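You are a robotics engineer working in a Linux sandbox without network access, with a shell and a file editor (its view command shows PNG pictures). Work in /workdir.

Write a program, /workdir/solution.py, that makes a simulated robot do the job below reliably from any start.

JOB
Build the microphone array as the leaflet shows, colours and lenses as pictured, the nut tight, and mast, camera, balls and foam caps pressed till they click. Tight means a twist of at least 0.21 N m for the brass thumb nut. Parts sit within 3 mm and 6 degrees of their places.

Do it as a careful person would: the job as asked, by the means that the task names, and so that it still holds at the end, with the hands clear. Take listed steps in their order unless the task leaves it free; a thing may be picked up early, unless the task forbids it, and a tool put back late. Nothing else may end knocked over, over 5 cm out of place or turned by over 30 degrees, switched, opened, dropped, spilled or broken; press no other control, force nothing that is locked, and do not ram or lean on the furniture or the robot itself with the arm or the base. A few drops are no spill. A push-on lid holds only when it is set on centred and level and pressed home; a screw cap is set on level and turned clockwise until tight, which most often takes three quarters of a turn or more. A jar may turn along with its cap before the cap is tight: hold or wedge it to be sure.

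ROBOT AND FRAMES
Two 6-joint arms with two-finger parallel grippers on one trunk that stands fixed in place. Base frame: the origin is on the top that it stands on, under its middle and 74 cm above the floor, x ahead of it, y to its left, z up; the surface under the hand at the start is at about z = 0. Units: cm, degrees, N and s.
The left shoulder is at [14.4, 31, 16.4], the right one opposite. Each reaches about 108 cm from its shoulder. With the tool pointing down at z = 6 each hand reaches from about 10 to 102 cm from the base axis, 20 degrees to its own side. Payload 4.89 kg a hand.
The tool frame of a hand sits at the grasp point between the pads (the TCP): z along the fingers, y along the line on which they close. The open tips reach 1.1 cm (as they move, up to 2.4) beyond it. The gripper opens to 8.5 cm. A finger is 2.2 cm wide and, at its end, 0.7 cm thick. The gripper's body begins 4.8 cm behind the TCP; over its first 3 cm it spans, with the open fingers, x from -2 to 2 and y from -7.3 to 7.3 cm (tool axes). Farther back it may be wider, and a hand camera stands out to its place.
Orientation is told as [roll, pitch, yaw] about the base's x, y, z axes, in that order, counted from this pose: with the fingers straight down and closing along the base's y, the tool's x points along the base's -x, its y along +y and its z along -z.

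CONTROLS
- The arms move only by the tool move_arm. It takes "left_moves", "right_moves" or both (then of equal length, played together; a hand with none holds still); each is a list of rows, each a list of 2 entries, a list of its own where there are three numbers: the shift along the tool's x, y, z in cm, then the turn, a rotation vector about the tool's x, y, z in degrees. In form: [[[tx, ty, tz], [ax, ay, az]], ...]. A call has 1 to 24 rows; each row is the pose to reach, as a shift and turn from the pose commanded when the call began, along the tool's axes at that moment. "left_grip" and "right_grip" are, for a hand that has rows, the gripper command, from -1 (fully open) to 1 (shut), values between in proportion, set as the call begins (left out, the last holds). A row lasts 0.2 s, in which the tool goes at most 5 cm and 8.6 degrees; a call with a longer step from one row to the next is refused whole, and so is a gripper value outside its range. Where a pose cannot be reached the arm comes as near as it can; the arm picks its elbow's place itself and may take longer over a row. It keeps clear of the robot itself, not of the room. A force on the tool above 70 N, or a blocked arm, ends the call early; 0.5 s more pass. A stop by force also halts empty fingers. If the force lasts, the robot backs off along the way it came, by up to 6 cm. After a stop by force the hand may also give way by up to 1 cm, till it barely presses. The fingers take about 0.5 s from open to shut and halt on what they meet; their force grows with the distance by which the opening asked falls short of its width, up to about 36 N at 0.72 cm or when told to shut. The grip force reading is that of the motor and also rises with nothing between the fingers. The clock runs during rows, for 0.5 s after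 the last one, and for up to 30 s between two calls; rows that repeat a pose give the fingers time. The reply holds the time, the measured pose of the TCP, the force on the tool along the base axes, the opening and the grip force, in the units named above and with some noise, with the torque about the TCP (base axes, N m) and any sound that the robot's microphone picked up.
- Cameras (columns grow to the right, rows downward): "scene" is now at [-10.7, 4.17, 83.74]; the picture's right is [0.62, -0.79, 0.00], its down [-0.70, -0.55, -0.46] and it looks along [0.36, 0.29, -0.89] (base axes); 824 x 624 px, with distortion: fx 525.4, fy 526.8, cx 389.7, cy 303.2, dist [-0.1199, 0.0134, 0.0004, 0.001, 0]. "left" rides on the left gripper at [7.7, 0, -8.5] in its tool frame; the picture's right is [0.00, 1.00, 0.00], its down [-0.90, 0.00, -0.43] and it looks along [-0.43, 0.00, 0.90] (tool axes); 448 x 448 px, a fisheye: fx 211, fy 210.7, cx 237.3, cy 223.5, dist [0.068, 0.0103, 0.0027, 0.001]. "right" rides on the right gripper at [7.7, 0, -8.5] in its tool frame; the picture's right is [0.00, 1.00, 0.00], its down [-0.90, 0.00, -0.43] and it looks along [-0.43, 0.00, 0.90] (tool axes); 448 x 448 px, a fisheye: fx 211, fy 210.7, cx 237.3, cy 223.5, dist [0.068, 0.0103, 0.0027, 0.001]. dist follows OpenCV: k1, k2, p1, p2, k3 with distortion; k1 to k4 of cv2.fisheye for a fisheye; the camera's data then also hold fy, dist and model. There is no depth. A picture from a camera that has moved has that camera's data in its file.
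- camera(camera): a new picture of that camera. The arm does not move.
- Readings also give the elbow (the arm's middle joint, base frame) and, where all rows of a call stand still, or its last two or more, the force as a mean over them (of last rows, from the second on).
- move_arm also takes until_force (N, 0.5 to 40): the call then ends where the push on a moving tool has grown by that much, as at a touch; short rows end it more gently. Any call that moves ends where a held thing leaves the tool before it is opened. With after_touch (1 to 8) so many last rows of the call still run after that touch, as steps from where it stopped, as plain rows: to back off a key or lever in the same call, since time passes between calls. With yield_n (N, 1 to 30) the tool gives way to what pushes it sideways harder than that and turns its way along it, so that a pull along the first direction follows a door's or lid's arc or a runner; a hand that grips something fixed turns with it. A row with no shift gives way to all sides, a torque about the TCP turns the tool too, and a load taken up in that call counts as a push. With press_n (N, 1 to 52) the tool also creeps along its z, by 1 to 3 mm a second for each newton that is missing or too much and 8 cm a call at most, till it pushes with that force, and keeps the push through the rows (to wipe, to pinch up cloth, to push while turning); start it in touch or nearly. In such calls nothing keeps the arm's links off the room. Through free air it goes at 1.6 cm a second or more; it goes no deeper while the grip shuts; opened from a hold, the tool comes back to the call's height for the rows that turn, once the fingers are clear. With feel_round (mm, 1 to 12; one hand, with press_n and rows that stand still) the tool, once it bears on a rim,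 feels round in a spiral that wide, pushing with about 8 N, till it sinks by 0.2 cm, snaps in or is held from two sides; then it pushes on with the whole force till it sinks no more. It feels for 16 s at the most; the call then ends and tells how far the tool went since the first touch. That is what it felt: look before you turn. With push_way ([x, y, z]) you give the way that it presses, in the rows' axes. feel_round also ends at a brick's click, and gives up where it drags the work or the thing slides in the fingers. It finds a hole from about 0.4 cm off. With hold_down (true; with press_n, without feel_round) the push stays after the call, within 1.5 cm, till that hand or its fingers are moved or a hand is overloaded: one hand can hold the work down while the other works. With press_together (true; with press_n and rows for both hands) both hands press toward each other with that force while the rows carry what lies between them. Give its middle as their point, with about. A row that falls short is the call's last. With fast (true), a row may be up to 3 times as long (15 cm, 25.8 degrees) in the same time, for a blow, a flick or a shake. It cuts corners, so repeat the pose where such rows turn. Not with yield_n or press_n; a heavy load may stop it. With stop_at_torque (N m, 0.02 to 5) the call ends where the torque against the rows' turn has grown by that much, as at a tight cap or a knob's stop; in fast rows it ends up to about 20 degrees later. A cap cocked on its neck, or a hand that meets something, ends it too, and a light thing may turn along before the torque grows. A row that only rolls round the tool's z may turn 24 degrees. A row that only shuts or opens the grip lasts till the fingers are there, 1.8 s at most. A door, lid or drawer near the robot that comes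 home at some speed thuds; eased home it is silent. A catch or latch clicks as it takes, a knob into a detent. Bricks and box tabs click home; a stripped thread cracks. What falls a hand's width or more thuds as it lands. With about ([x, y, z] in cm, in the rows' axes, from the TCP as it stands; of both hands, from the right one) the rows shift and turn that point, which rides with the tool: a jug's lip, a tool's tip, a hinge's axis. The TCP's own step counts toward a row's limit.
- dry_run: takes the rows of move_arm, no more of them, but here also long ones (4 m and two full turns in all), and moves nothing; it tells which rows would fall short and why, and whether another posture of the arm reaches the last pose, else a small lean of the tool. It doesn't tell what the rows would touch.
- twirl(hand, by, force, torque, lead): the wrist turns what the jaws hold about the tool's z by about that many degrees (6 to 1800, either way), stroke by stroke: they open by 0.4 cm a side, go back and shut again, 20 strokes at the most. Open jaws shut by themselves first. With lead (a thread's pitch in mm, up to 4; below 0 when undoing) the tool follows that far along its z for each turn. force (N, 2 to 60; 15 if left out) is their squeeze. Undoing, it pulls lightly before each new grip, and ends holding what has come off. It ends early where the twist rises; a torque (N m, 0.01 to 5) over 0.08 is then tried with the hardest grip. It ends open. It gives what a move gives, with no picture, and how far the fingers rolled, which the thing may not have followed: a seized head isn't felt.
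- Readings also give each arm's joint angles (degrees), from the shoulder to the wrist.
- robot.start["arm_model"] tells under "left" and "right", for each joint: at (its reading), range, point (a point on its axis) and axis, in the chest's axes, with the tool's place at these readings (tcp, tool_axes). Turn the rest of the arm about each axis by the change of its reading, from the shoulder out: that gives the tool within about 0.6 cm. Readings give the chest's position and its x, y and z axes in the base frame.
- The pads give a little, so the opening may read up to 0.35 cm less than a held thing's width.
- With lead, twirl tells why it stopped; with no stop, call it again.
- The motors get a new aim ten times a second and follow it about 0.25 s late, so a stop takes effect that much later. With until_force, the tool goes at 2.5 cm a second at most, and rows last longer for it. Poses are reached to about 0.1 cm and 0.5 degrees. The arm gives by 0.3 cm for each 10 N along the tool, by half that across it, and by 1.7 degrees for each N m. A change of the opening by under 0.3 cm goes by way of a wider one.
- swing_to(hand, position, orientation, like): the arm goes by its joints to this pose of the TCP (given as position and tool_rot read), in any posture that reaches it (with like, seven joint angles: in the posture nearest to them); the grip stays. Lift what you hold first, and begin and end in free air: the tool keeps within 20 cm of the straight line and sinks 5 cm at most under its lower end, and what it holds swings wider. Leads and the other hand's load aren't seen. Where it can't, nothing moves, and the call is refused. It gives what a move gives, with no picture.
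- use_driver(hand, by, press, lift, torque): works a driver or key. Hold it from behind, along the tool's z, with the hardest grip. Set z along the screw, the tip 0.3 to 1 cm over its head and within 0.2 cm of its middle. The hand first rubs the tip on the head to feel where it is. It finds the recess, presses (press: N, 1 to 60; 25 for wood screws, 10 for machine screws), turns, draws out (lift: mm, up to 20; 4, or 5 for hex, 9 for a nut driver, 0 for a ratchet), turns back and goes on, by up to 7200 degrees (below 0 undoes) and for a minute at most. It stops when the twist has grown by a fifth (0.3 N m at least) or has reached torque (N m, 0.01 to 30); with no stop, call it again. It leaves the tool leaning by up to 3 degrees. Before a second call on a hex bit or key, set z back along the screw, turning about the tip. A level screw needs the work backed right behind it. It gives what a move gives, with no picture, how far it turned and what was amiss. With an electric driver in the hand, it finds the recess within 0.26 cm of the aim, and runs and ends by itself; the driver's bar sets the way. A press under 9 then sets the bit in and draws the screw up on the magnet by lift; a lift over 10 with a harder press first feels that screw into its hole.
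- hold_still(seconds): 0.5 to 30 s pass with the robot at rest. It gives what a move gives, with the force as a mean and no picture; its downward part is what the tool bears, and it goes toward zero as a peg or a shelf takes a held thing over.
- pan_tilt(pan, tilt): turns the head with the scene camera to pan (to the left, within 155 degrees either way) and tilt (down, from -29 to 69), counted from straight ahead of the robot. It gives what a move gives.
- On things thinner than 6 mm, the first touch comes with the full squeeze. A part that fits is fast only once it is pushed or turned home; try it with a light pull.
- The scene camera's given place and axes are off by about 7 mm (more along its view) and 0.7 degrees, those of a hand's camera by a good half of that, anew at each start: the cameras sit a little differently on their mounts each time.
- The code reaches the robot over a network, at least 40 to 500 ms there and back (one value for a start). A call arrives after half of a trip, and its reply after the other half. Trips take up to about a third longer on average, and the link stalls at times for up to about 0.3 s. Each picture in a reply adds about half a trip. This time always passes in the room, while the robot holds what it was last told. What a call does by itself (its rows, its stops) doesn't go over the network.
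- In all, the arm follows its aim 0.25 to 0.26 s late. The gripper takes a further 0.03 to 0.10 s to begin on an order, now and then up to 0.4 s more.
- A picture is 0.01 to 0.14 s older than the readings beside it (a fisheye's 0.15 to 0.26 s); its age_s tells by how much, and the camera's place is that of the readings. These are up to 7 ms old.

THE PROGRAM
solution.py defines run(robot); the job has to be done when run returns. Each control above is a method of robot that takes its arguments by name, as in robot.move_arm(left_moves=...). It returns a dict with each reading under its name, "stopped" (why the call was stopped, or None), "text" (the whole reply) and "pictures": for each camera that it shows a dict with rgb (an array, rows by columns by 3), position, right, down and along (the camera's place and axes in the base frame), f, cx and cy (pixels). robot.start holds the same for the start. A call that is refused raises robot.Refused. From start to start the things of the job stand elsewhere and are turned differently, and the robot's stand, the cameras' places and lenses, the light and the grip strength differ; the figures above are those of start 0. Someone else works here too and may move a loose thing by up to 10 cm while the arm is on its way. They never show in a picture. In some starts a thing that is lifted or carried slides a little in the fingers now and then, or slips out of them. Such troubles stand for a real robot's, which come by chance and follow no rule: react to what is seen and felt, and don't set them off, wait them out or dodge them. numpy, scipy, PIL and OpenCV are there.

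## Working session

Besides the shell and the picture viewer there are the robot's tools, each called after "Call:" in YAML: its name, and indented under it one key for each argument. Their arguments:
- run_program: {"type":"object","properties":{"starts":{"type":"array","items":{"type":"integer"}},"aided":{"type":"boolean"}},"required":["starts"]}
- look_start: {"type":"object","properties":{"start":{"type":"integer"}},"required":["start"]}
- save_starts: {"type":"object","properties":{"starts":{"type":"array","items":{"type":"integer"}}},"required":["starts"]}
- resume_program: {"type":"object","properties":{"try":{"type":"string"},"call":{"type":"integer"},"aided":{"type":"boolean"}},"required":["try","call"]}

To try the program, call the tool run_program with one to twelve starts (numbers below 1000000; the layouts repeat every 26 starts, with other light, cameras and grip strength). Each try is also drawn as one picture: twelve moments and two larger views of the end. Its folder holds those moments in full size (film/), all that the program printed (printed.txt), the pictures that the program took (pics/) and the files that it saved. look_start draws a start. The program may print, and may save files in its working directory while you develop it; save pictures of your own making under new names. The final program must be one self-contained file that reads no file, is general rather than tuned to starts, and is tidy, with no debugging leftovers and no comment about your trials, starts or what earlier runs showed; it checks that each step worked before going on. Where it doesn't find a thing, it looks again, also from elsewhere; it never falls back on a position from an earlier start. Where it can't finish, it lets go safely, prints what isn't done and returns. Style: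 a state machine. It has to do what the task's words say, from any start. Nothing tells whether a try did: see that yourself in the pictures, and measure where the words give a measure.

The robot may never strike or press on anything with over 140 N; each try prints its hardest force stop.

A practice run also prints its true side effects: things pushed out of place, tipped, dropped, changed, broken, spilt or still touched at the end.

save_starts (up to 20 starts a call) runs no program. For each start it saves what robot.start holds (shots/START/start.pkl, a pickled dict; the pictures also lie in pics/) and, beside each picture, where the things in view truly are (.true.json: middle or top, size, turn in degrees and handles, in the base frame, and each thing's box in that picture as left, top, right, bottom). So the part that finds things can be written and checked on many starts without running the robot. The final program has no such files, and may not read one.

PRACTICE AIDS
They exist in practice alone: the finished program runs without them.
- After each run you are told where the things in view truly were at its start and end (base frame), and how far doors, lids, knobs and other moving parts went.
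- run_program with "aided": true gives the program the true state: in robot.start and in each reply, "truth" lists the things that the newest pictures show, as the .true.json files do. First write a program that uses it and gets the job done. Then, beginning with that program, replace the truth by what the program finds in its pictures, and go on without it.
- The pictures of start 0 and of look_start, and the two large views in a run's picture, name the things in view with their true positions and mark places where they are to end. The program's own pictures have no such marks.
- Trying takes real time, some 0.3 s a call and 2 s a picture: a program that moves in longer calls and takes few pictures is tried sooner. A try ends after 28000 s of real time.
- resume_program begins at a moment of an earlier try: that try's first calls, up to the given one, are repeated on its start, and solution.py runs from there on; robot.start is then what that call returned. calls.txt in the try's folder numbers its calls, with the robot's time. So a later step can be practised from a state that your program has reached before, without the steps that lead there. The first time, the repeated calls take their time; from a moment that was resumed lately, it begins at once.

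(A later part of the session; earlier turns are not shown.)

```bash
cd /workdir && cat src/00_head.py src/50_build.py
```

```text
"""Builds the microphone array of the leaflet with two arms and their hand cameras."""

import dataclasses
import functools
import itertools

import cv2
import numpy as np
from scipy import ndimage, optimize
from scipy.spatial.transform import Rotation

# ---------------------------------------------------------------- the job

OVERHEAD = 36.0
PARKS = {
    "left": (pointing_down((-2, 86, 48), 130), pointing_down((12, 8, 64), -55)),
    "right": (pointing_down((30, -55, 48), 0),),
}
OVERVIEWS = {"left": ((34, 62, 20), (32, 42, 170)), "right": ((46, -8, 0), (46, -12, 170))}
SURVEYS = {
    "left": ((32, 62, 20), (32, 79, 0), (28, 74, 160), (22, 76, 90), (12, 78, 60), (20, 76, -40)),
    "right": ((48, 6, 0), (34, 0, 0), (22, 4, 30), (32, 18, 0), (22, 20, 100), (20, 26, 160), (31, 34, 0), (28, 38, -80)),
}
CALIBRATION = ((4, 0, 24, 0), (-2, 0, 14, -90), (-4, 2, 16, 110), (4, 3, 12, 20))
MOST_TROUBLES, MOST_GRIPS, MOST_SEARCHES, MOST_STATES = 8, 7, 4, 700
TIGHT, TWIST_ASKED = 0.21, 0.3


class Builder:
    """The state machine: each state is a method that does one thing and returns the next state."""

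    def __init__(self, robot):
        readings = dict(robot.start)
        self.robot = robot
        self.left, self.right = Arm(robot, "left", readings), Arm(robot, "right", readings)
        self.scene = Scene(self.left.pillar + self.right.pillar + HEAD_PILLAR)
        self.steps, self.arm, self.station = list(STEPS), self.right, None
        self.part = self.grip = self.hold = self.seat = None
        self.relay = False
        self.begin_step()

    def begin_step(self):
        self.troubles = self.searches = self.gripped = 0
        self.failed, self.lost_at = [], None

    def run(self):
        state = self.get_bearings
        for _ in range(MOST_STATES):
            try:
                state = state()
            except (Trouble, self.robot.Refused) as trouble:
                print(f"{state.__name__}: {trouble}")
                self.troubles += 1
                state = self.recover if self.troubles < MOST_TROUBLES else None
            if state is None:
                break
        self.finish()

    # ------------------------------------------------------------ getting about

    @property
    def step(self):
        return self.steps[0]

    def other(self, arm):
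        return self.left if arm is self.right else self.right

    def surroundings(self, arm, without=None, other_pose=None):
        other = self.other(arm)
        return Surroundings(arm, self.scene.blocks(without), other, other_pose or other.pose)

    def load(self, arm):
        """Points of the held part in the tool frame."""
        if self.hold is None or arm is not self.arm:
            return None
        hull = self.part.kind.shape.hull
        return self.hold.apply(hull[:: 1 + len(hull) // 250])

    def travel(self, arm, goal, opening=None, onward=None):
        """Go to a pose by a clear way, if there is one and the pose onward can be reached from there."""
        heavy = self.hold is not None and self.part.kind.name == "base"
        widest = max(arm.opening, opening or 0)
        legs = self.surroundings(arm).route(goal, widest, self.load(arm), 1.6 if heavy else 4.2)
        if legs is None or not arm.can_follow([pose for leg in legs for pose in leg], onward):
            return False
        for leg in legs:
            arm.follow(leg, opening)
        return True

    def park(self, arm, goal):
        """Move an arm out of the other's way, over the front of the robot if the way there is long."""
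        if np.linalg.norm(arm.pose.p - goal.p) < 2 or self.travel(arm, goal):
            return
        for side in (0, -20, 20):
            between = pointing_down(arm.shoulder + 38 * heading(side + 25 * arm.sign) + 28 * UP, 25 * arm.sign)
            if self.travel(arm, between) and self.travel(arm, goal):
                return
        raise Trouble(f"the {arm.side} arm finds no way to stand aside")

    def park_for(self, arm):
        """Where the other arm waits while this one works; the base lies close under the left shoulder."""
        parks = PARKS[self.other(arm).side]
        return parks[0] if self.scene.named("base", "fitted") else parks[-1]

    def take_over(self, arm):
        """Make an arm the working one, with the other out of its way."""
        if arm is self.arm and np.linalg.norm(self.other(arm).pose.p - self.park_for(arm).p) > 2:
            self.park(arm, PARKS[arm.side][0])
        self.park(self.other(arm), self.park_for(arm))
        self.arm = arm

    def view_from(self, arm, place, yaw):
        """Take a picture from a place, or from near it if there is no room; a list of one view or none."""
        for rise, swing in itertools.product((0, 6, 12), (0, 45, -45, 90, -90, 180)):
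            goal = pointing_down(np.add(place, rise * UP), yaw + swing)
            if self.surroundings(arm).gaps(goal, FULL_OPENING).min() > 2.5 and self.travel(arm, goal, FULL_OPENING):
                return [arm.look()]
        return []

    def survey(self, arm):
        self.take_over(arm)
        return [view for x, y, yaw in SURVEYS[arm.side] for view in self.view_from(arm, (x, y, 22), yaw)]

    def free_spots(self, reach, arms):
        """Spots with bare table round them that the arms reach with ease."""
        spots, bare = self.scene.free_table
        roomy = [(spot, room) for spot, room in zip(spots, bare) if room > reach and in_work_area(spot)]
        return [
            (spot, room)
            for spot, room in roomy
            if all(28 < arm.posture(pointing_down(spot + z * UP)).stretch < 72 for arm in arms for z in (3, 16))
        ]

    # ------------------------------------------------------------ looking round

    def get_bearings(self):
        """From above everything, find the leaflet and a free spot to build on."""
        views, arms = [], (self.left, self.right)
        self.scene.leaflet = [Block(Pose([52, 40, 14]), (22, 35, 14))]
        for arm in arms:
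            arm.rise(max(0, OVERHEAD - arm.pose.p[2]))
        for arm in reversed(arms):
            for x, y, yaw in OVERVIEWS[arm.side]:
                views += self.view_from(arm, (x - 2 * self.troubles, y, OVERHEAD), yaw + 25 * self.troubles)
            self.park(self.right, PARKS["right"][0])
        self.arm = self.left
        if not views or not self.scene.find_leaflet(views):
            raise Trouble("the leaflet was not seen")
        self.scene.chart_table(views)
        spots = self.free_spots(12.5, arms)
        if not spots:
            raise Trouble("no room to build was seen")
        self.scene.fence_off(max(spots, key=lambda spot: spot[1])[0])
        room = Room(self.scene.blocks())

        def merit(spot):
            elbow_room = min(room.gaps(a.posture(pointing_down(spot[0] + 3 * UP)).balls(), LINK_RADIUS).min() for a in arms)
            return 0.5 * min(spot[1], 17) + elbow_room - 0.2 * spot[0][0]

        self.station = standing(max(spots, key=merit)[0], -90)
        return self.take_stock

    def take_stock(self):
        """Measure how each hand camera sits, then find all parts."""
        views = []
        for arm in (self.left, self.right):
            seen = self.survey(arm) if arm is self.left else []
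            self.take_over(arm)
            close = []
            for x, y, z, yaw in CALIBRATION:
                close += self.view_from(arm, self.station.p + [x, y, z], yaw + 30 * self.troubles)
            mounting, misfit = calibrate(close, arm.mounting) if len(close) > 2 else (None, np.inf)
            if misfit > 0.06:
                raise Trouble(f"the {arm.side} camera could not be calibrated")
            arm.mounting = mounting
            for view in seen:
                view.remount(mounting)
            views += seen + close + (self.survey(arm) if arm is self.right else [])
        high = [view for view in views if view.eye[2] > 28]
        self.scene.find_leaflet(high)
        self.scene.review(high)
        self.scene.chart_table(high)
        self.begin_step()
        return self.choose

    def search(self):
        """Look for the part that is due: round the place where it was last known, then everywhere."""
        self.searches += 1
        if self.searches > MOST_SEARCHES:
            print(f"search: no {self.step.name} can be found or reached")
            return None
        if self.lost_at is not None and self.searches < 3:
            arm = self.arm
            spread = (7, 16)[self.searches - 1]
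            views = []
            for yaw in np.array([0, 120, -120]) + arm.posture(arm.pose).swivel + 60 * (self.searches - 1):
                views += self.view_from(arm, [*(self.lost_at + (8 - spread) * heading(yaw))[:2], 20], yaw)
        else:
            views = self.survey(self.arm) + self.survey(self.other(self.arm))
        if views:
            self.scene.review(views)
        return self.search if KIT[self.step.name] in self.scene.lacking() and self.searches < 2 else self.choose

    # ------------------------------------------------------------ taking a part

    def seats(self, relay):
        """The poses in which the part may be put down: on its seat, or on free table for a new grip."""
        kind = KIT[self.step.name]
        if relay:
            room = Room(self.scene.blocks(self.part))
            reach = kind.shape.hull[:, :2].max() * 1.42
            spots = [spot for spot, _ in self.free_spots(reach + 1.5, [self.arm])]
            spots = [spot for spot in spots if room.gaps(spot[None] + UP, reach + 3.5).min() > FAR - 1]
            spots.sort(key=lambda spot: np.linalg.norm(spot - self.station.p) + 0.3 * spot[0])
            return [standing(spot, yaw) for spot in spots[:12:4] for yaw in range(0, 360, 30)]
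        seat = self.frame() * self.step.seat
        return [seat * standing((0, 0, 0), yaw) for yaw in np.arange(0, 360, {0: 15, 90: 90}.get(kind.period, 360))]

    def frame(self):
        return self.station if self.step.frame == "station" else self.scene.named(self.step.frame, "fitted")[0].pose

    def placings(self, hold, width, relay):
        surroundings = self.surroundings(self.arm, self.part)
        most_lean = 1.5 if self.step.name == "nut" and not relay else 62
        opening = min(FULL_OPENING, width + 1.0)
        return placings(self.seats(relay), hold, opening, surroundings, None if relay else self.station.p, most_lean)

    def choose(self):
        """Choose the part and the arm for the step that is due."""
        if not self.steps:
            return None
        if self.gripped >= MOST_GRIPS:
            print(f"choose: the {self.step.name} has been taken too often")
            return None
        options = []
        for leans in (LEANS[:1], LEANS):
            for part, arm in itertools.product(self.scene.named(self.step.name, "loose"), (self.left, self.right)):
                found = grips(part, self.surroundings(arm, part, self.park_for(arm)), leans)
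                wrong_side = arm is not (self.left if part.middle[1] > self.left.shoulder[1] + 6 else self.right)
                penalty = 1.5 * wrong_side + 4 * self.failed.count((part, arm))
                options += [(grip.cost + penalty, part, arm) for grip in found[:1]]
            if options and min(option[0] for option in options) < 1.0:
                break
        if not options:
            return self.search
        _, self.part, arm = min(options, key=lambda option: option[0])
        self.take_over(arm)
        return self.approach

    def hover(self, grip):
        """The pose over a grip at which the fingertips are well above the part."""
        tips = grip.tool.apply([0, 0, tip_reach(grip.opening)])[2]
        return grip.tool.shifted(max(self.part.top + 2.6 - tips, 6.5 if self.part.kind.shape.reach > 15 else 0) * UP)

    def approach(self):
        """Go over the part with the best grip that also lets it be put in place."""
        arm, part = self.arm, self.part
        surroundings = self.surroundings(arm, part)
        found = grips(part, surroundings, LEANS[:1])
        if not found or found[0].cost > 0.8 or self.troubles:
            found = grips(part, surroundings, LEANS)
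        reachable = functools.cache(lambda grip: arm.can_reach(grip.tool))
        for self.relay in (False, True):
            for grip in filter(reachable, found[:80]):
                fits = self.placings(grip.tool.inverse() * part.pose, grip.width, self.relay)
                if fits and self.travel(arm, self.hover(grip), grip.opening, grip.tool):
                    self.grip = grip
                    return self.sight
        self.failed.append((part, arm))
        raise Trouble(f"there is no way to take the {part.kind.name}")

    def sight(self):
        """Look at the part from close by and correct the grip; plan anew if things have moved."""
        arm, part, kind = self.arm, self.part, self.part.kind
        view, known = arm.look(), set(self.scene.parts)
        free = kind.free if part.pose.tilt < 25 else SLIDE_TURN
        fit = fit_shape([view], kind.shape, part.pose, free, 0.5, 6 if len(free) > 2 else 0)
        if fit.support < 0.5 or (tone_share([view], kind.tone, Part(kind, fit.pose).marks, 0.3) or 0) < 0.5:
            self.lose(part.middle)
            raise Trouble(f"the {kind.name} is not where it was")
        change = fit.pose * part.pose.inverse()
        part.pose = fit.pose
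        self.scene.review([view])
        self.grip.tool = change * self.grip.tool
        if set(self.scene.parts) != known or self.surroundings(arm, part).gaps(self.grip.tool, self.grip.opening).min() < 0:
            raise Trouble(f"things near the {kind.name} have moved")
        return self.take

    def lose(self, place):
        """Forget the part in hand or in view; it is to be looked for round a place."""
        self.scene.parts.remove(self.part)
        self.hold, self.lost_at, self.searches = None, place, 0

    def take(self):
        """Come down, close the fingers and measure how the part sits in them."""
        arm, part, grip, kind = self.arm, self.part, self.grip, self.part.kind
        self.gripped += 1
        arm.align(self.hover(grip), 0.2)
        met = arm.go(grip.tool, 0.5, until_force=6)
        if not met:
            arm.align(grip.tool, 0.15)
            arm.set_opening(0)
        if met or not -0.6 < arm.opening - grip.width < 0.35:
            arm.set_opening(grip.opening)
            self.lose(part.middle)
            raise Trouble(f"the fingers did not get hold of the {kind.name}")
        view, level = arm.look(), standing(grip.tool.p, grip.tool.yaw)
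        squeezed = (level.inverse() * arm.pose).p[1] * level.R[:, 1]
        part.pose = part.pose.nudged(np.r_[squeezed, wrap(arm.pose.yaw - level.yaw) * UP])
        if kind.name == "camera" and part.pose.tilt < 25:
            part.pose = face_forward([view], part.pose)
        fit = fit_shape([view], kind.shape, part.pose, (0,), 0.25, basis=level.R)
        self.hold = arm.pose.inverse() * (fit.pose if fit.support > 0.4 else part.pose)
        part.state = "held"
        return self.lift

    # ------------------------------------------------------------ putting it in place

    def over(self, seat, height):
        return (seat * self.hold.inverse()).shifted(height * UP)

    def lift(self):
        arm, name = self.arm, self.step.name
        if name == "base":
            arm.rise(1.2, 0.3)
            arm.follow(self.surroundings(arm).way_up(4.0, arm.opening, self.load(arm)))
        else:
            arm.rise(4.0 if "microphone" in name else 2.0, 0.8)
        return self.carry

    def carry(self):
        """Bring the part over its seat, above all that is built so far, or else over free table."""
        arm, step = self.arm, self.step
        built = max((part.top for part in self.scene.parts if part.state == "fitted"), default=0)
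        for self.relay in (self.relay, True):
            for _, seat in self.placings(self.hold, self.grip.width, self.relay)[:8]:
                height = 2.2 if self.relay else max(step.entry + 2.0, built + 0.8 - seat.p[2])
                if self.travel(arm, self.over(seat, height), onward=self.over(seat, 0)):
                    self.seat = seat
                    return self.set_down if self.relay or step.name == "base" else self.aim
        raise Trouble(f"there is no way to bring the {step.name}")

    def set_down(self):
        """Stand the part on the table and let go of it."""
        arm, part = self.arm, self.part
        self.lower()
        part.pose = standing([*(arm.pose * self.hold).p[:2], 0], (arm.pose * self.hold).yaw)
        self.let_go()
        fit = fit_shape([arm.look()], part.kind.shape, part.pose, part.kind.free, 0.6, 4 if part.kind.period else 0)
        if fit.support < 0.45:
            self.lose(part.middle)
            raise Trouble(f"the {part.kind.name} does not stand where it was put")
        part.pose = fit.pose
        return self.choose if self.relay else self.next_step

    def lower(self):
        """Go straight down until the table bears the held part."""
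        arm = self.arm
        height = (arm.pose * self.hold).apply(self.part.kind.shape.hull)[:, 2].min()
        if self.part.kind.name != "base":
            arm.go(arm.pose.shifted(-(height + 0.5) * UP), 0.2, until_force=3)
            return
        arm.rise(-height, 0.3)
        for _ in range(8):
            arm.rest()
            if arm.force[2] > -2:
                break
            arm.rise(min(-0.15, 0.03 * arm.force[2]), 0.15)

    def let_go(self):
        arm, part = self.arm, self.part
        if arm.force[2] > 3:
            arm.rise(0.03 * (arm.force[2] - 2), 0.2)
        arm.set_opening(min(FULL_OPENING, self.grip.width + 1.0))
        self.hold, part.state = None, "loose"
        tips = arm.pose.apply([0, 0, tip_reach(arm.opening)])[2]
        arm.rise(max(part.top + 2.2 - tips, 3.0), 1.0)

    def screens(self, without):
        shown = [(part.kind.shape, part.pose) for part in self.scene.parts if part.state == "fitted" and part is not without]
        return shown + ([(self.part.kind.shape, self.arm.pose * self.hold)] if self.hold else [])

    def aim(self):
        """Measure where the seat is now."""
        arm, step = self.arm, self.step
        view, guide = arm.look(), self.scene.named(step.guide, "fitted")[0]
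        free = SLIDE if step.guide == "mast" else SLIDE_TURN
        fit = fit_shape([view], guide.kind.shape, guide.pose, free, 0.4, 0 if free is SLIDE else 3, self.screens(guide))
        if fit.support < 0.4:
            raise Trouble(f"the {step.guide} is not where it was")
        change = fit.pose * guide.pose.inverse()
        for part in self.scene.parts:
            if part.state == "fitted":
                part.pose = change * part.pose
        self.seat = change * self.seat
        return self.insert

    def height(self):
        return (self.arm.pose * self.hold).p[2] - self.seat.p[2]

    def seated(self):
        return any("snap" in sound for sound in self.arm.sounds) if self.step.clicks else abs(self.height()) < 0.25

    def insert(self):
        """Push the part straight down onto its seat; feel round for the way in if it catches on a rim."""
        arm, step = self.arm, self.step
        arm.sounds.clear()
        if not arm.go(self.over(self.seat, step.entry + 0.5), 0.5, until_force=4):
            arm.align(self.over(self.seat, step.entry + 0.5))
            arm.go(self.over(self.seat, -0.5), 0.15, until_force=4 if step.name == "nut" else 7)
        if not self.seated() and 0.2 < self.height() < step.entry + 0.3:
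            arm.press(9, feel_round=4)
        if not self.seated() and step.clicks and self.height() < 0.4:
            arm.press(12 if step.frame == "cross" else 20)
        if not self.seated():
            raise Trouble(f"the {step.name} stopped {self.height():.2f} cm over its seat")
        return self.tighten if step.name == "nut" else self.release

    def tighten(self):
        """Screw the nut down until the twist has risen."""
        arm = self.arm
        axis = arm.pose.p[:2]
        for _ in range(8):
            reply = arm.call("twirl", hand=arm.side, by=720, force=15, lead=1.25, torque=TWIST_ASKED)
            if reply["stopped"]:
                break
            arm.align(pointing_down([*axis, arm.pose.p[2]], arm.pose.yaw), 0.1)
        self.seat = self.seat.shifted(-THREAD * UP)
        return self.release

    def release(self):
        """Let go, draw back and see that the part stays on its seat."""
        part = self.part
        part.pose = self.seat
        self.let_go()
        fit = fit_shape([self.arm.look()], part.kind.shape, part.pose, SLIDE, 0.25, 0, self.screens(part))
        if fit.support < 0.35:
            self.lose(part.middle)
            raise Trouble(f"the {part.kind.name} is not on its seat")
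        return self.next_step

    def next_step(self):
        self.part.state = "fitted"
        self.steps.pop(0)
        self.begin_step()
        return self.choose

    # ------------------------------------------------------------ trouble and the end

    def recover(self):
        """Get clear, then go on from what is still known."""
        arm = self.arm
        if self.hold is not None and arm.opening < self.grip.width - 0.7:
            self.lose(arm.pose.p)
        if self.hold is not None:
            if self.seat is not None and np.linalg.norm(((arm.pose * self.hold).p - self.seat.p)[:2]) < 1.5:
                arm.rise(max(0, self.step.entry + 2.0 - self.height()), 0.4)
            self.relay = True
            return self.carry
        arm.rise(np.clip(14 - arm.pose.p[2], 0, 6), 1.0)
        if not self.scene.parts:
            return self.get_bearings if self.station is None else self.take_stock
        return self.search if self.lost_at is not None and not self.searches else self.choose

    def finish(self):
        """Put down what is still held, take the hands away and tell what is not done."""
        try:
            if self.hold is not None:
                self.lower()
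                self.part.pose = self.arm.pose * self.hold
                self.let_go()
            for arm in (self.arm, self.other(self.arm)):
                self.park(arm, PARKS[arm.side][0])
        except (Trouble, self.robot.Refused) as trouble:
            print(f"finish: {trouble}")
        if self.steps:
            print("Not done:", ", ".join(step.name for step in self.steps))


def run(robot):
    Builder(robot).run()
```

```bash
cd /workdir && cat src/30_shapes.py src/32_kinds.py src/35_scene.py
```

```text
# ---------------------------------------------------------------- the kit

PLATE_TOP = 1.2
POSTS = (((-6.0, 0.0), 3.2), ((6.0, 0.0), 4.6), ((0.0, 6.0), 6.0))
SHOE = (0.0, -5.55)
RINGS = {"red": (-6.58, -6.58), "yellow": (6.58, -6.58), "green": (6.58, 6.58), "blue": (-6.58, 6.58)}

BASE = Shape(
    [
        Box(15, 15, 0, PLATE_TOP),
        Box(3.2, 3.2, PLATE_TOP, 3.4),
        Box(4.0, 2.2, PLATE_TOP, 1.65, SHOE),
        Box(1.55, 0.9, 1.65, 2.4, SHOE),
        *(rod(1.0, PLATE_TOP, top, at) for at, top in POSTS),
        *(rod(0.4, top, top + 0.65, at) for at, top in POSTS),
    ],
    [Box(2.2, 2.2, PLATE_TOP, 3.4)],
    spacing=0.3,
)
CAMERA = Shape([Box(3.2, 2.1, 0, 0.7), RoundedBox(4.75, 2.2, 0.85, 3.4, 0.25), Box(4.15, 0.2, 1.1, 3.1, (0, -1.03))])
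BALL = Shape([rod(1.3, 0, 1.1), Sphere(0.95, 1.75)], spacing=0.12)
MAST = Shape([Box(2, 2, 0, 8.45), Box(1.42, 1.42, 8.45, 9.15), rod(0.76, 9.15, 10.55)])
CROSS = Shape(
    [Box(4.2, 4.2, 0, 0.8), *(Box(16, 1.8, 0, 0.8, yaw=yaw) for yaw in (-45, 45))]
    + [rod(3.34, 0, 0.8, at) for at in RINGS.values()],
    [Box(1.5, 1.5, 0, 0.8)] + [rod(2.3, 0, 0.8, at) for at in RINGS.values()],
    spacing=0.3,
)
NUT = Shape([Lathe([(0.95, 0), (0.95, 0.55), (1.47, 0.55), (1.47, 1.5)])], [rod(1.1, 0, 1.5)], spacing=0.15)
MOUNT = Shape([Lathe([(1.0, 0), (1.11, 0.2), (1.11, 0.9), (1.5, 0.9), (1.5, 1.8)])], [rod(1.48, 0, 1.8)], spacing=0.15)
MIC_HEAD = Shape([Lathe([(1.09, 2.9), (1.09, 4.2), (0.69, 4.2), (0.69, 6.2)])], spacing=0.15)
MIC = Shape([rod(1.38, 0, 2.9), *MIC_HEAD.solids], spacing=0.15)
CAP = Shape([rod(2.82, 0, 2.33), Sphere(1.42, 2.33)], spacing=0.15)


@dataclasses.dataclass(eq=False)
class Kind:
    """A sort of thing: how it looks and how it is gripped.

    marks pairs a tone with points of the thing that show it. period is the turn after which it
    looks the same, 0 if it is round. The fingers close on the point at the height pinch on its
    axis, and their tips go depth beyond that point.
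    """

    name: str
    shape: Shape
    marks: list
    count: int = 1
    period: float = 0.0
    pinch: float = 0.0
    depth: float = 0.0
    width: float = 0.0
    foot: float = 0.0

    @property
    def tone(self):
        return self.marks[0][0]

    @property
    def free(self):
        """The ways in which a fit may move it while it stands."""
        return SLIDE_TURN if self.period else SLIDE

    def resting(self, tilt=(0, 0, 0)):
        """The pose in which it stands or lies with its middle over the origin."""
        if not any(tilt):
            return Pose([0, 0, self.foot])
        axes = turn(tilt)
        return Pose([*(-axes @ self.shape.middle)[:2], -(self.shape.hull @ axes.T)[:, 2].min()], axes)


def microphone(colour):
    marks = [(colour, circle(0.9, 3.6)), (colour, circle(0.9, 3.2)), ("grey", circle(0.3, 6.1, 4))]
    return Kind(f"{colour} microphone", MIC, marks, pinch=3.7, depth=0.5, width=2.2, foot=RACK_FLOOR)


RACK_FLOOR, RACK_TOP = 0.6, 3.5
PLATE_RIM = around(lattice((-6.8, 6.8), (-6.8, 6.8), (PLATE_TOP,))[[0, 1, 3, 2]], 2.5)
KIT = {
    kind.name: kind
    for kind in (
        Kind("base", BASE, [("dark", PLATE_RIM), ("pale", lattice((-1.4, 1.4), (-6.1, -5), (1.65,)))], 1, 360, 2.2, 0.8, 8.1),
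        Kind(
            "cross",
            CROSS,
            [("pale", np.concatenate([circle(1.4, 0.8, 4, at) for at in ((0, 0), *RINGS.values())]))]
            + [(colour, np.outer((0.45, 0.55, 0.65), [*at, 0]) + 0.8 * UP) for colour, at in RINGS.items()],
            period=360,
            pinch=0.7,
            depth=0.55,
            width=4.66,
        ),
        Kind("camera", CAMERA, [("grey", lattice((-1.9, -0.7, 0.7, 1.9), (-0.6, 0.6), (3.0,)))], 1, 180, 2.1, 1.0, 4.78),
        Kind("mast", MAST, [("grey", circle(0.65, 8.6))], 1, 90, 7.0, 1.5, 2.03),
        Kind("nut", NUT, [("yellow", circle(1.05, 1.3))], 1, 0, 1.05, 0.55, 2.92),
        Kind("ball", BALL, [("pale", circle(0.45, 1.8, 6))], 3, 0, 1.75, 0.75, 1.8),
        Kind("mount", MOUNT, [("dark", circle(1.1, 1.6))], 4, 0, 1.35, 0.3, 2.95),
        Kind("cap", CAP, [("black", np.r_[circle(0.95, 1.2), circle(0.95, 2.5)])], 4, 0, 1.6, 0.8, 2.9),
        *(microphone(colour) for colour in RINGS),
    )
}


@dataclasses.dataclass
class Step:
    """Where a part goes: seat counts from the part named frame, and it is aimed by the part named guide.

    The part meets its neighbour at the height entry over its seat.
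    """

    name: str
    frame: str
    seat: Pose
    guide: str
    entry: float
    clicks: bool = False


CROSS_HEIGHT, THREAD = 9.7, 0.75
STEPS = (
    Step("base", "station", Pose(), "", 0.0),
    Step("camera", "base", Pose([*SHOE, 1.7]), "base", 0.75, clicks=True),
    *(Step("ball", "base", Pose([*at, top]), "base", 0.65, clicks=True) for at, top in POSTS),
    Step("mast", "base", Pose([0, 0, PLATE_TOP]), "base", 2.2, clicks=True),
    Step("cross", "base", Pose([0, 0, CROSS_HEIGHT]), "mast", 2.05),
    Step("nut", "cross", Pose([0, 0, 0.8 + THREAD]), "cross", 0.5),
    *(Step("mount", "cross", Pose([*at, 0]), "cross", 0.8) for at in RINGS.values()),
    *(Step(f"{colour} microphone", "cross", Pose([*at, -1.0]), "cross", 2.8) for colour, at in RINGS.items()),
    *(Step("cap", "cross", Pose([*at, 3.2]), "cross", 2.0, clicks=True) for at in RINGS.values()),
)


# ---------------------------------------------------------------- finding things

WORK_AREA = np.array([[-6.0, -30.0], [64.0, 98.0]])
FAR = 4.0


class Chart:
    """What several views show on level planes, in a grid over the table below their cameras."""

    def __init__(self, views, cell=0.3):
        self.views, self.cell = views, cell
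        eyes = np.array([view.eye for view in views])
        self.spans = np.stack([eyes[:, :2] - 1.2 * eyes[:, 2:], eyes[:, :2] + 1.2 * eyes[:, 2:]], 1)
        self.corner = self.spans.min((0, 1))
        self.size = tuple(np.ceil(np.ptp(self.spans, axis=(0, 1)) / cell).astype(int) + 1)
        self.layers = {}

    def layer(self, tone, height):
        """The share of views that see a tone at each point of a plane; steep and near views count most."""
        key = tone, round(height / 0.4) * 0.4
        if key not in self.layers:
            total, weights = np.zeros(self.size, np.float32), np.full(self.size, 1e-6, np.float32)
            for view, span in zip(self.views, self.spans):
                low, high = ((span - self.corner) / self.cell).astype(int)
                points = grid_points(self.corner + low * self.cell, high - low, self.cell, key[1])
                pixels, window = view.project(points), np.s_[low[0] : high[0], low[1] : high[1]]
                weight = view.sample(view.clear, pixels) * unit(view.eye - points)[..., 2] ** 6 / view.eye[2] ** 2
                total[window] += weight * view.sample(getattr(view.tones, tone), pixels)
                weights[window] += weight
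            self.layers[key] = total / weights
        return self.layers[key]

    def peaks(self, terms, yaws, least, apart):
        """Upright poses, best first, at which the weighted tones at the terms' points add up to the least score."""
        pad = 2 + int(max(np.hypot(*points[:, :2].T).max() for _, _, points in terms) / self.cell)
        padded = functools.cache(lambda tone, height: np.pad(self.layer(tone, height), pad))
        best, turned = np.full(self.size, -np.inf, np.float32), np.zeros(self.size)
        for yaw in yaws:
            score = np.zeros(self.size, np.float32)
            for weight, tone, points in terms:
                steps = np.rint(standing((0, 0, 0), yaw).apply(points)[:, :2] / self.cell).astype(int) + pad
                for (row, col), height in zip(steps, points[:, 2].round(1)):
                    shifted = padded(tone, height)[row : row + self.size[0], col : col + self.size[1]]
                    score += np.float32(weight / len(points)) * shifted
            score = cv2.GaussianBlur(score, (0, 0), 0.8)
            turned[score > best] = yaw
            best = np.maximum(best, score)
        tops = np.argwhere((best > least) & (best == ndimage.maximum_filter(best, int(2 * apart / self.cell))))
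        found = [(best[r, c], standing([*(self.corner + self.cell * np.array([r, c])), 0], turned[r, c])) for r, c in tops]
        return sorted(found, key=lambda peak: -peak[0])


@dataclasses.dataclass(eq=False)
class Part:
    """One thing of the kit; its state is loose, held or fitted."""

    kind: Kind
    pose: Pose
    state: str = "loose"

    @property
    def middle(self):
        return self.pose.apply(self.kind.shape.middle)

    @property
    def marks(self):
        return self.pose.apply(self.kind.marks[0][1])

    @property
    def blocks(self):
        return [block.placed(self.pose) for block in self.kind.shape.blocks]

    @property
    def top(self):
        return self.pose.apply(self.kind.shape.hull)[:, 2].max()


def tone_share(views, tone, points, least=0.6):
    """How much the points show a tone in the views that see enough of them, or None if no view does."""
    shares = []
    for view in views:
        seen = view.sees(points)
        if seen.mean() > least:
            shares.append(view.sample(getattr(view.tones, tone), view.project(points[seen])[None]).mean())
    return float(np.mean(shares)) if shares else None


def best_views(views, points, count=4):
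    """The nearest views that show some of the points."""
    showing = [view for view in views if view.sees(points).mean() > 0.3]
    return sorted(showing, key=lambda view: np.linalg.norm(view.eye - points.mean(0)))[:count]


def sightings(chart, kind, rest, room):
    """Parts of a kind that the chart shows in a resting pose where there is room, with the merit of each."""
    marks = [(tone, rest.apply(points)) for tone, points in kind.marks]
    grown = (rest.apply(kind.shape.hull)[:, None] + circle(0.65, 0, 12)).reshape(-1, 3)
    outline = around(cv2.convexHull(grown[:, :2].astype(np.float32))[:, 0], 0.1)
    outline = outline[np.linspace(0, len(outline), 20, endpoint=False).astype(int)]
    outline = np.c_[outline, np.full(len(outline), marks[0][1][:, 2].mean() - 0.3)]
    terms = [(1 / len(marks), tone, points) for tone, points in marks] + [(-1, kind.tone, outline)]
    period = kind.period if rest.tilt < 1 else 360
    step = min(15, 70 / kind.shape.reach)
    swing = 0 if not period else 45 if period == 90 else step
    peaks = chart.peaks(terms, np.arange(0, period or 1, step), 0.45, 1.2)
    peaks = (peak for peak in peaks if in_work_area(peak[1].p) and room.admits(Part(kind, peak[1] * rest)))
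    found = []
    for score, place in itertools.islice(peaks, 2 * kind.count + 4):
        part = Part(kind, place * rest)
        views = best_views(chart.views, part.marks)
        if (tone_share(views, "wood", place.apply(outline), 0.3) or 0) > 0.35:
            fit = fit_shape(views, kind.shape, part.pose, SLIDE_TURN if period else SLIDE, 0.5, swing)
            if kind.name == "camera":
                facing = face_forward(best_views(chart.views, part.marks, 12), fit.pose)
                fit = fit_shape(views, kind.shape, facing, SLIDE_TURN, 0.2)
            if fit.support > 0.45 and score * fit.support > 0.28:
                found.append((score * fit.support, Part(kind, fit.pose)))
    return found


def face_forward(views, pose):
    """The stereo camera's pose, turned about if the best view of its sides shows the black front on the other one."""
    middle = pose.apply(CAMERA.middle)
    view = max(views, key=lambda view: abs((view.eye - middle) @ pose.R[:, 1]) / np.sum((view.eye - middle) ** 2))
    side = np.sign(pose.inverse().apply(view.eye)[1])
    face = pose.apply(lattice(np.linspace(-1.7, 1.7, 15), (1.12 * side,), np.linspace(1.5, 2.7, 5)))
    black = np.percentile(view.sample(view.tones.light, view.project(face)[None]), 30) < -0.88
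    return pose * standing((0, 0, 0), 0 if black == (side < 0) else 180)


def in_work_area(point):
    return bool(np.all((point[:2] > WORK_AREA[0]) & (point[:2] < WORK_AREA[1])))


class Room:
    """Blocks that things and hands have to keep clear of."""

    def __init__(self, blocks):
        self.places = np.array([block.pose.p for block in blocks])
        self.axes = np.array([block.pose.R for block in blocks])
        self.halves = np.array([block.half for block in blocks], float)
        self.radii = np.array([block.radius for block in blocks])
        self.bounds = np.linalg.norm(self.halves, axis=1) + self.radii

    def gaps(self, points, radii=0.0):
        """The distance from each block to the nearest of the balls, counted up to FAR."""
        middle = points.mean(0)
        spread = (np.linalg.norm(points - middle, axis=1) + radii).max()
        near = np.linalg.norm(self.places - middle, axis=1) < self.bounds + spread + FAR
        local = (points - self.places[near, None]) @ self.axes[near]
        x, y, z = np.moveaxis(np.abs(local) - self.halves[near, None], -1, 0)
        across = corner_distance(x, y) - self.radii[near, None]
        gaps = np.full(len(near), FAR)
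        gaps[near] = np.minimum((corner_distance(across, z) - radii).min(1), FAR)
        return gaps

    def admits(self, part):
        return self.gaps(part.middle[None]).min() > 0.4


def corner_distance(first, second):
    return np.hypot(np.maximum(first, 0), np.maximum(second, 0)) + np.minimum(np.maximum(first, second), 0)


def column(place, radius, height):
    return Block(Pose([*place[:2], height / 2]), (0, 0, height / 2), radius)


class Scene:
    """What is known of the things on the table."""

    def __init__(self, pillars):
        self.pillars, self.parts, self.free_table = pillars, [], None
        self.leaflet, self.rack, self.aside = [], [], []

    def named(self, name, state):
        return [part for part in self.parts if part.kind.name == name and part.state == state]

    def lacking(self):
        return [kind for kind in KIT.values() if sum(part.kind is kind for part in self.parts) < kind.count]

    def blocks(self, without=None):
        placed = [part for part in self.parts if part is not without and part.state != "held"]
        return self.leaflet + self.rack + self.aside + [block for part in placed for block in part.blocks]

    def taken(self):
        """The room in which no further part can lie."""
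        return Room(self.pillars + self.leaflet + [b for part in self.parts if part.state != "held" for b in part.blocks])

    def find_leaflet(self, views):
        """Find the leaflet by its lower and side edges and block the room that it and its stand take up."""
        lean, along = Pose(axes=turn([0, 28, 0])), np.linspace(-20, 20, 11)
        terms = [
            (1.0, "grey", lean.apply(np.r_[lattice((0,), along, (0.8,)), lattice((0,), (-20.2, 20.2), (3, 6, 9, 12))])),
            (0.5, "wood", lattice((-1.2,), along, (0,))),
            (0.5, "wood", lean.apply(lattice((0,), (-22.5, 22.5), (0, 3, 6)))),
        ]
        peaks = Chart(views, 0.5).peaks(terms, np.arange(-60, 61, 2), 1.55, 10)
        if peaks:
            sheet, stand = Block(lean * Pose([3.2, 0, 15]), (3.5, 21.3, 15)), Block(Pose([16, 0, 8]), (7, 21.3, 8))
            self.leaflet = [block.placed(peaks[0][1]) for block in (sheet, stand)]
        return bool(peaks)

    def chart_table(self, views):
        """Note, for a grid of spots, how far the bare table reaches round each."""
        chart = Chart(views, 0.5)
        spots, bare = grid_points(chart.corner, chart.size, chart.cell), chart.layer("wood", 0) > 0.6
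        for part in self.parts:
            bare |= np.linalg.norm(spots - part.pose.p, axis=-1) < part.kind.shape.reach / 2 + 1.5
        reach = ndimage.distance_transform_edt(np.pad(bare, 1))[1:-1, 1:-1] * chart.cell
        self.free_table = spots[::4, ::4].reshape(-1, 3), reach[::4, ::4].ravel()

    def fence_off(self, spot):
        """Block the room of whatever stands to the right of the bare table round a spot."""
        spots, bare = self.free_table
        covered = spots[(bare == 0) & (np.abs(spots[:, 0] - spot[0]) < 3) & (spots[:, 1] < spot[1]), 1]
        edge = covered.max(initial=spot[1] - 30) + 1
        self.aside = [Block(Pose([x + 25, edge - 40, 0]), (25, 40, top)) for x, top in ((15, 7), (42, 28))]

    def review(self, views):
        """Forget the loose parts that the views show to be gone, and look in them for all that are lacking."""
        for part in [part for part in self.parts if part.state == "loose"]:
            steep = [view for view in views if unit(view.eye - part.middle)[2] > 0.72]
            share = tone_share(steep, part.kind.tone, part.marks)
            if share is not None and share < 0.2 and tone_share(steep, "wood", part.marks) > 0.6:
                self.parts.remove(part)
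        if not self.lacking():
            return
        chart = Chart(views)
        for kinds in ([KIT["base"]], [KIT["cross"]], KIT.values()):
            room = self.taken()
            found = [s for kind in kinds if kind in self.lacking() for s in sightings(chart, kind, kind.resting(), room)]
            for _, part in sorted(found, key=lambda sighting: -sighting[0]):
                if part.kind in self.lacking() and self.taken().admits(part):
                    self.parts.append(part)
        self.place_rack()

    def place_rack(self):
        """Block the room of the rack, which runs along the microphones that stand in it."""
        feet = [part.pose.p for part in self.parts if part.state == "loose" and 0 < part.pose.p[2] == part.kind.foot]
        along = bearing(max((a - b for a in feet for b in feet), key=np.linalg.norm, default=UP))
        for foot in feet:
            if not any(np.linalg.norm((block.pose.p - foot)[:2]) < 1 for block in self.rack):
                self.rack.append(Block(standing([*foot[:2], RACK_TOP / 2], along), (2.9, 2.3, RACK_TOP / 2)))
```

```bash
cd /workdir && cat src/40_arm.py src/45_plan.py
```

```text
# ---------------------------------------------------------------- the arms

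STILL = [[0.0, 0.0, 0.0], [0.0, 0.0, 0.0]]
UPPER_ARM, FOREARM, SIDESTEP, WRIST_BACK, WRIST_UP = 42.5, 39.2, 13.4, 10.0, 24.2
ROWS_PER_CALL = 24


class Trouble(Exception):
    """A step did not work out."""


@dataclasses.dataclass
class Posture:
    """Where an arm's joints are for a pose of its tool; swivel and roll are its first and last angle."""

    swivel: float
    roll: float
    stretch: float
    joints: np.ndarray

    @property
    def possible(self):
        return 18.5 < self.stretch < 81.2 and abs(self.roll) < 171

    @property
    def strain(self):
        """Zero in the middle of the arm's range, one at its ends."""
        return float(max(ramp(self.stretch, 27, 18.5), ramp(self.stretch, 76, 81.2), ramp(abs(self.roll), 140, 171)))

    def links(self):
        """Blocks round the links from the shoulder to the hand."""
        blocks = []
        for first, last in zip(self.joints, self.joints[1:]):
            axes = Rotation.align_vectors([last - first], [UP])[0].as_matrix()
            blocks.append(Block(Pose((first + last) / 2, axes), (0, 0, np.linalg.norm(last - first) / 2 + 4), 6.0))
        return blocks

    def balls(self):
        """Middles of balls that fill the links from the shoulder to the wrist."""
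        return np.concatenate([np.linspace(a, b, 6) for a, b in zip(self.joints[1:], self.joints[2:-1])])


class Arm:
    """One arm: moves counted from its measured pose, the gripper and the hand camera."""

    def __init__(self, robot, side, readings):
        self.robot, self.side, self.readings = robot, side, readings
        self.sign = 1 if side == "right" else -1
        self.shoulder = np.add(readings["arm_model"][side]["point"][0], readings["chest position"])
        self.pillar = [column(self.shoulder, 7.5, 3.0), column(self.shoulder, 6.3, 22.5)]
        self.mounting = np.zeros(6)
        self.sounds = []

    def reading(self, name):
        return self.readings[f"{self.side}_{name}"]

    @property
    def pose(self):
        angles = Rotation.from_euler("xyz", self.reading("tool_rot"), degrees=True)
        return Pose(self.reading("position"), angles.as_matrix() @ DOWN)

    @property
    def opening(self):
        return self.reading("grip_width")

    @property
    def force(self):
        return np.array(self.reading("contact_force"), float)

    def posture(self, tool):
        top = tool.apply([0, 0, -WRIST_UP])
        radius = max(np.linalg.norm((top - self.shoulder)[:2]), SIDESTEP)
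        swivel = bearing(top - self.shoulder) - self.sign * np.degrees(np.arcsin(SIDESTEP / radius))
        sideways = heading(swivel + 90)
        outward = unit(np.cross(tool.R[:, 2], sideways))
        back = top - WRIST_BACK * outward
        across = self.sign * SIDESTEP * sideways
        way = back - across - self.shoulder
        stretch = np.linalg.norm(way)
        along = np.clip((UPPER_ARM**2 - FOREARM**2 + stretch**2) / (2 * stretch), -UPPER_ARM, UPPER_ARM)
        elbow = self.shoulder + (along * way + np.sqrt(UPPER_ARM**2 - along**2) * np.cross(way, sideways)) / stretch
        roll = np.degrees(np.arctan2(outward @ tool.R[:, 1], -outward @ tool.R[:, 0]))
        joints = [self.shoulder, self.shoulder + across, elbow + across, elbow, back - across, back, top, tool.p]
        return Posture(swivel, roll, stretch, np.array(joints))

    def sweep(self, start, goal, radius=None, pace=4.2):
        """Poses from start to goal, a row apart, round the arm's own axis and within the range of its last joint.

        With a radius, the middle of the way keeps that distance from the axis.
        """
        first, last = self.posture(start), self.posture(goal)
        spin = (last.swivel - first.swivel) - (last.roll - first.roll)
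        rest = Pose(axes=start.R).gap(Pose(axes=turn([0, 0, -spin]) @ goal.R))[3:]
        ends = np.array([pose.p - self.shoulder for pose in (start, goal)])
        shares = np.linspace(0, 1, 61)
        radii, angles, heights = np.linspace(*np.c_[np.hypot(*ends.T[:2]), bearing(ends.T), ends[:, 2]], len(shares)).T
        if radius:
            radii += (radius - radii) * np.minimum(np.minimum(shares, 1 - shares) / 0.17, 1)
        places = self.shoulder + np.c_[radii * np.cos(np.radians(angles)), radii * np.sin(np.radians(angles)), heights]
        turning = (abs(spin) + np.linalg.norm(rest)) * shares[1] / min(7.5, 2.5 * pace)
        rows = np.r_[0, np.cumsum(np.maximum(np.linalg.norm(np.diff(places, axis=0), axis=1) / pace, turning))]
        count = max(1, int(np.ceil(rows[-1])))
        return [
            Pose([np.interp(s, shares, axis) for axis in places.T], turn([0, 0, s * spin]) @ turn(s * rest) @ start.R)
            for s in np.interp(np.r_[0.5, np.arange(1.5, count), count] / count * rows[-1], rows, shares)
        ]

    def call(self, control, **arguments):
        reply = getattr(self.robot, control)(**arguments)
        self.readings.update(reply)
        self.sounds += [line for line in reply["text"].splitlines() if line.startswith("heard")]
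        return reply

    def play(self, rows, opening=None, **options):
        """Run rows; whether the call ended early at the touch or twist that the options ask for."""
        options[f"{self.side}_moves"] = rows
        if opening is not None:
            options[f"{self.side}_grip"] = float(np.clip(1 - 2 * opening / FULL_OPENING, -1, 1))
        reply = self.call("move_arm", **options)
        expected = len(options) > 1 + (opening is not None) and "left the tool" not in (reply["stopped"] or "")
        if "out of reach" in reply["text"] or (reply["stopped"] and not expected):
            raise Trouble(f"the {self.side} arm stopped short: {reply['stopped'] or 'out of reach'}")
        return bool(reply["stopped"])

    def row(self, goal):
        return np.reshape(Pose().gap(self.pose.inverse() * goal), (2, 3)).tolist()

    def can_follow(self, path, onward=None):
        """Whether the robot finds that every pose of a path, and one beyond it, is in reach and clear of itself."""
        rows, twist = [], np.zeros(3)
        picks = np.unique(np.linspace(0, len(path) - 1, ROWS_PER_CALL - 1).round().astype(int))
        for pose in [path[index] for index in picks] + [onward or path[-1]]:
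            shift, short = np.array(self.row(pose))
            twist = min((short, short - 360 * unit(short)), key=lambda way: np.linalg.norm(way - twist))
            rows.append([shift.tolist(), twist.tolist()])
        try:
            return "every row" in self.robot.dry_run(**{f"{self.side}_moves": rows})["text"]
        except self.robot.Refused:
            return False

    def can_reach(self, goal):
        """Whether the robot finds that it can come down to a pose from above."""
        first, last = (pose.shifted(max(0, 22 - pose.p[2]) * UP) for pose in (self.pose, goal))
        return any(self.can_follow([first, *self.sweep(first, last, radius)], goal) for radius in (32,))

    def follow(self, path, opening=None):
        for piece in np.array_split(np.array(path, object), -(-len(path) // (ROWS_PER_CALL - 3))):
            self.play([self.row(pose) for pose in piece], opening)

    def line(self, goal, step):
        """Rows along the straight way to a pose, gently begun and ended."""
        shift, twist = np.array(self.row(goal))
        count = int(np.ceil(max(np.linalg.norm(shift) / step, np.linalg.norm(twist) / 8.0, 1e-6)))
        shares = np.arange(1, count + 1) / count
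        if count > 2:
            shares = np.r_[0.5, np.arange(1.5, count), count] / count
        return [[(shift * share).tolist(), (twist * share).tolist()] for share in shares]

    def go(self, goal, step=2.0, **options):
        """Move straight to a pose; whether a touch that the options ask for came first."""
        for _ in range(12):
            rows = self.line(goal, step)
            touched = self.play(rows[:ROWS_PER_CALL], **options)
            if touched or len(rows) <= ROWS_PER_CALL:
                return touched
        raise Trouble(f"the {self.side} arm makes no headway")

    def rise(self, height, step=2.0):
        self.go(self.pose.shifted(height * UP), step)

    def align(self, goal, slack=0.06):
        """Take out what is left between the measured pose and the goal."""
        for _ in range(3):
            gap = self.pose.gap(goal)
            if np.linalg.norm(gap[:3]) < slack and np.linalg.norm(gap[3:]) < 0.8:
                break
            self.go(goal, 1.0)

    def press(self, force, **options):
        """Push straight down with a force, whichever way the tool leans."""
        self.play([STILL] * 6, press_n=force, push_way=(-self.pose.R[2]).tolist(), **options)

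    def set_opening(self, opening):
        self.play([STILL], opening)

    def rest(self, seconds=0.6):
        self.call("hold_still", seconds=seconds)

    def look(self):
        self.rest()
        picture = self.call("camera", camera=self.side)["pictures"][self.side]
        return View(picture, self.mounting, self.pose, self.opening)


# ---------------------------------------------------------------- planning grips and ways

HAND_BALLS = np.array(
    [(0, y, -6.8, 2.0) for y in (-2.5, 0, 2.5)]
    + [(0, 0, -11.5, 4.0), (0, 0, -14.5, 4.0), (0, 0, -18, 4.4), (0, 0, -21.5, 4.8), (5, 0, -11.5, 2.5), (8.3, 0, -9.7, 2.8)]
)
LINK_RADIUS = 5.8
LEANS = (0, 10, -10, 20, -20, 30, -30, 45, -45, 60)
HEAD_PILLAR = [column((0, 0), 5.0, 4.0), column((0, 0), 4.0, 80.0)]


@functools.cache
def hand_balls(opening):
    """Middles and radii of balls that outline a hand, in its tool frame."""
    skins = [
        around(block[:4] * [share, 1, 1], 0.8) for block in finger_blocks(opening) for share in (-1, -0.33, 0.33, 1)
    ]
    points = np.concatenate(skins)
    return np.r_[points, HAND_BALLS[:, :3]], np.r_[np.zeros(len(points)), HAND_BALLS[:, 3]]


class Surroundings:
    """Everything that one arm has to keep clear of while the other arm stands at a pose."""

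    def __init__(self, arm, things, other, other_pose):
        blocks = things + other.pillar + other.posture(other_pose).links()
        blocks.append(Block(other_pose * Pose([2, 0, -6]), (9, 7.5, 8.5)))
        self.arm, self.for_links, self.for_hand = arm, Room(blocks), Room(blocks + arm.pillar + HEAD_PILLAR)
        self.for_load = Room(blocks + HEAD_PILLAR + [column(a.shoulder, 9.7, 22.5) for a in (arm, other)])

    def gaps(self, tool, opening, load=None):
        """Distances to all blocks, with load as points in the tool frame; negative if the pose is out of the question."""
        posture = self.arm.posture(tool)
        points, radii = hand_balls(round(opening, 1))
        points = tool.apply(points)
        if not posture.possible or (points[:, 2] - radii * 1.15).min() < 0.08:
            return np.array([-1.0])
        gaps = [self.for_hand.gaps(points, radii), self.for_links.gaps(posture.balls(), LINK_RADIUS)]
        if load is not None:
            gaps.append(self.for_load.gaps(tool.apply(load)))
        return np.concatenate(gaps)

    def crowding(self, tool, opening):
        """What it costs to come down to a pose from above: infinite if something is in the way."""
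        cost = 1.5 * self.arm.posture(tool).strain
        for height in (0.0, 1.5, 4.0):
            gaps = self.gaps(tool.shifted(height * UP), opening)
            if gaps.min() < 0.08:
                return np.inf
            cost += np.exp(-gaps / 0.45).sum() * (2 if height == 0 else 0.5)
        return cost

    def way_up(self, height, opening, load):
        """Poses that rise by a height and edge away from whatever is near."""
        path = [self.arm.pose]
        for _ in range(int(height / 0.4)):
            onward = [path[-1].shifted(step) for step in (0.4 * UP, *circle(0.4, 0.4))]
            path.append(min(onward, key=lambda pose: np.exp(-np.minimum(self.gaps(pose, opening, load), 2.5) * 2).sum()))
        return path[1:]

    def route(self, goal, opening, load=None, pace=4.2, margin=1.8):
        """The lowest clear way to a pose, as legs: up, across and down. None if there is none."""
        arm, start = self.arm, self.arm.pose

        def clear(poses, least):
            return all(self.gaps(pose, opening, load).min() > least for pose in poses[1::2] + poses[::2])

        @functools.cache
        def upright_leg(end, height):
            top = end.shifted(max(0, height - end.p[2]) * UP)
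            poses = arm.sweep(end, top, pace=pace) if top.p[2] > end.p[2] + 0.1 else []
            least = min(margin, self.gaps(end, opening, load).min()) - 0.15
            return top, poses, clear(poses, least)

        heights = np.arange(min(start.p[2], goal.p[2]), 44, 2.5).tolist() or [0]
        bearings = [bearing(pose.p - arm.shoulder) for pose in (start, goal)]
        radii = (None, 34, 29, 25, 42, 52) if abs(bearings[0] - bearings[1]) > 12 else (None,)
        for height, radius in sorted(itertools.product(heights, radii), key=lambda way: way[0] + 3 * bool(way[1])):
            (first, up, up_clear), (last, down, down_clear) = upright_leg(start, height), upright_leg(goal, height)
            if up_clear and down_clear:
                across = arm.sweep(first, last, radius, pace)
                if clear(across, margin):
                    return [leg for leg in (up, across, down and arm.sweep(last, goal, pace=pace)) if leg]
        return None


@dataclasses.dataclass(eq=False)
class Grip:
    """A way to take a part: the tool's pose, the width between the pads and the opening on the way down."""

    tool: Pose
    width: float
    opening: float
    cost: float = 0.0


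def closings(part):
    """Lines on which the fingers may close on a part: a point, the tool's yaw and the width."""
    kind, pose = part.kind, part.pose
    if kind.name == "base":
        lines = [(np.r_[unit(np.array(at)) * 2.45, kind.pinch], np.r_[unit(np.array(at)), 0]) for at, _ in POSTS]
    elif kind.period == 0 and pose.tilt < 25:
        lines = [(kind.pinch * UP, heading(angle)) for angle in range(0, 180, 15)]
    else:
        lines = [(kind.pinch * UP, heading(angle)) for angle in ((0,) if kind.name == "camera" else (0, 90))]
    for point, way in lines:
        if abs((pose.R @ way)[2]) < 0.15:
            for side in (-90, 90):
                yield pose.apply(point), bearing(pose.R @ way) + side, kind.width


def grips(part, surroundings, leans):
    """The grips on a part for which there is room, best first."""
    own, found = Room(part.blocks), []
    for (point, yaw, width), lean in itertools.product(closings(part), leans):
        tool = pointing_down(point, yaw, lean)
        tips = point + part.kind.depth * tool.R[:, 2]
        lift = max(0.0, 0.15 + 1.1 * abs(np.sin(np.radians(lean))) - tips[2])
        if lift * np.cos(np.radians(lean)) > part.kind.depth:
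            continue
        tool.p = tips + lift * UP - tip_reach(width) * tool.R[:, 2]
        if not surroundings.arm.posture(tool).possible:
            continue
        swing = abs(surroundings.arm.posture(tool).roll - surroundings.arm.posture(surroundings.arm.pose).roll)
        choices = []
        for spare, price in ((1.5, 0.0), (0.8, 0.5)):
            opening = min(FULL_OPENING, width + spare)
            points, radii = hand_balls(round(opening, 1))
            if own.gaps(tool.apply(points), radii).min() > 0.08:
                cost = surroundings.crowding(tool, opening) + price + abs(lean) / 12 + swing / 600
                choices.append(Grip(tool, width, opening, cost))
        found += sorted(choices, key=lambda grip: grip.cost)[:1]
    return sorted((grip for grip in found if np.isfinite(grip.cost)), key=lambda grip: grip.cost)


def placings(seats, hold, opening, surroundings, facing=None, most_lean=48):
    """The seats at which the hand has room with a part in it, best first, each with its cost.

    The hand's camera had best be on the side of the point facing.
    """
    found = []
    for seat in seats:
        tool = seat * hold.inverse()
        if 180 - tool.tilt < most_lean and surroundings.arm.posture(tool).possible:
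            swing = abs(surroundings.arm.posture(tool).roll - surroundings.arm.posture(surroundings.arm.pose).roll)
            cost = surroundings.crowding(tool, opening) + swing / 400
            if facing is not None and np.linalg.norm((facing - seat.p)[:2]) > 3:
                cost -= 0.8 * min(0.7, unit((facing - seat.p)[:2]) @ tool.R[:2, 0])
            found.append((cost, seat))
    return sorted((placing for placing in found if np.isfinite(placing[0])), key=lambda placing: placing[0])
```

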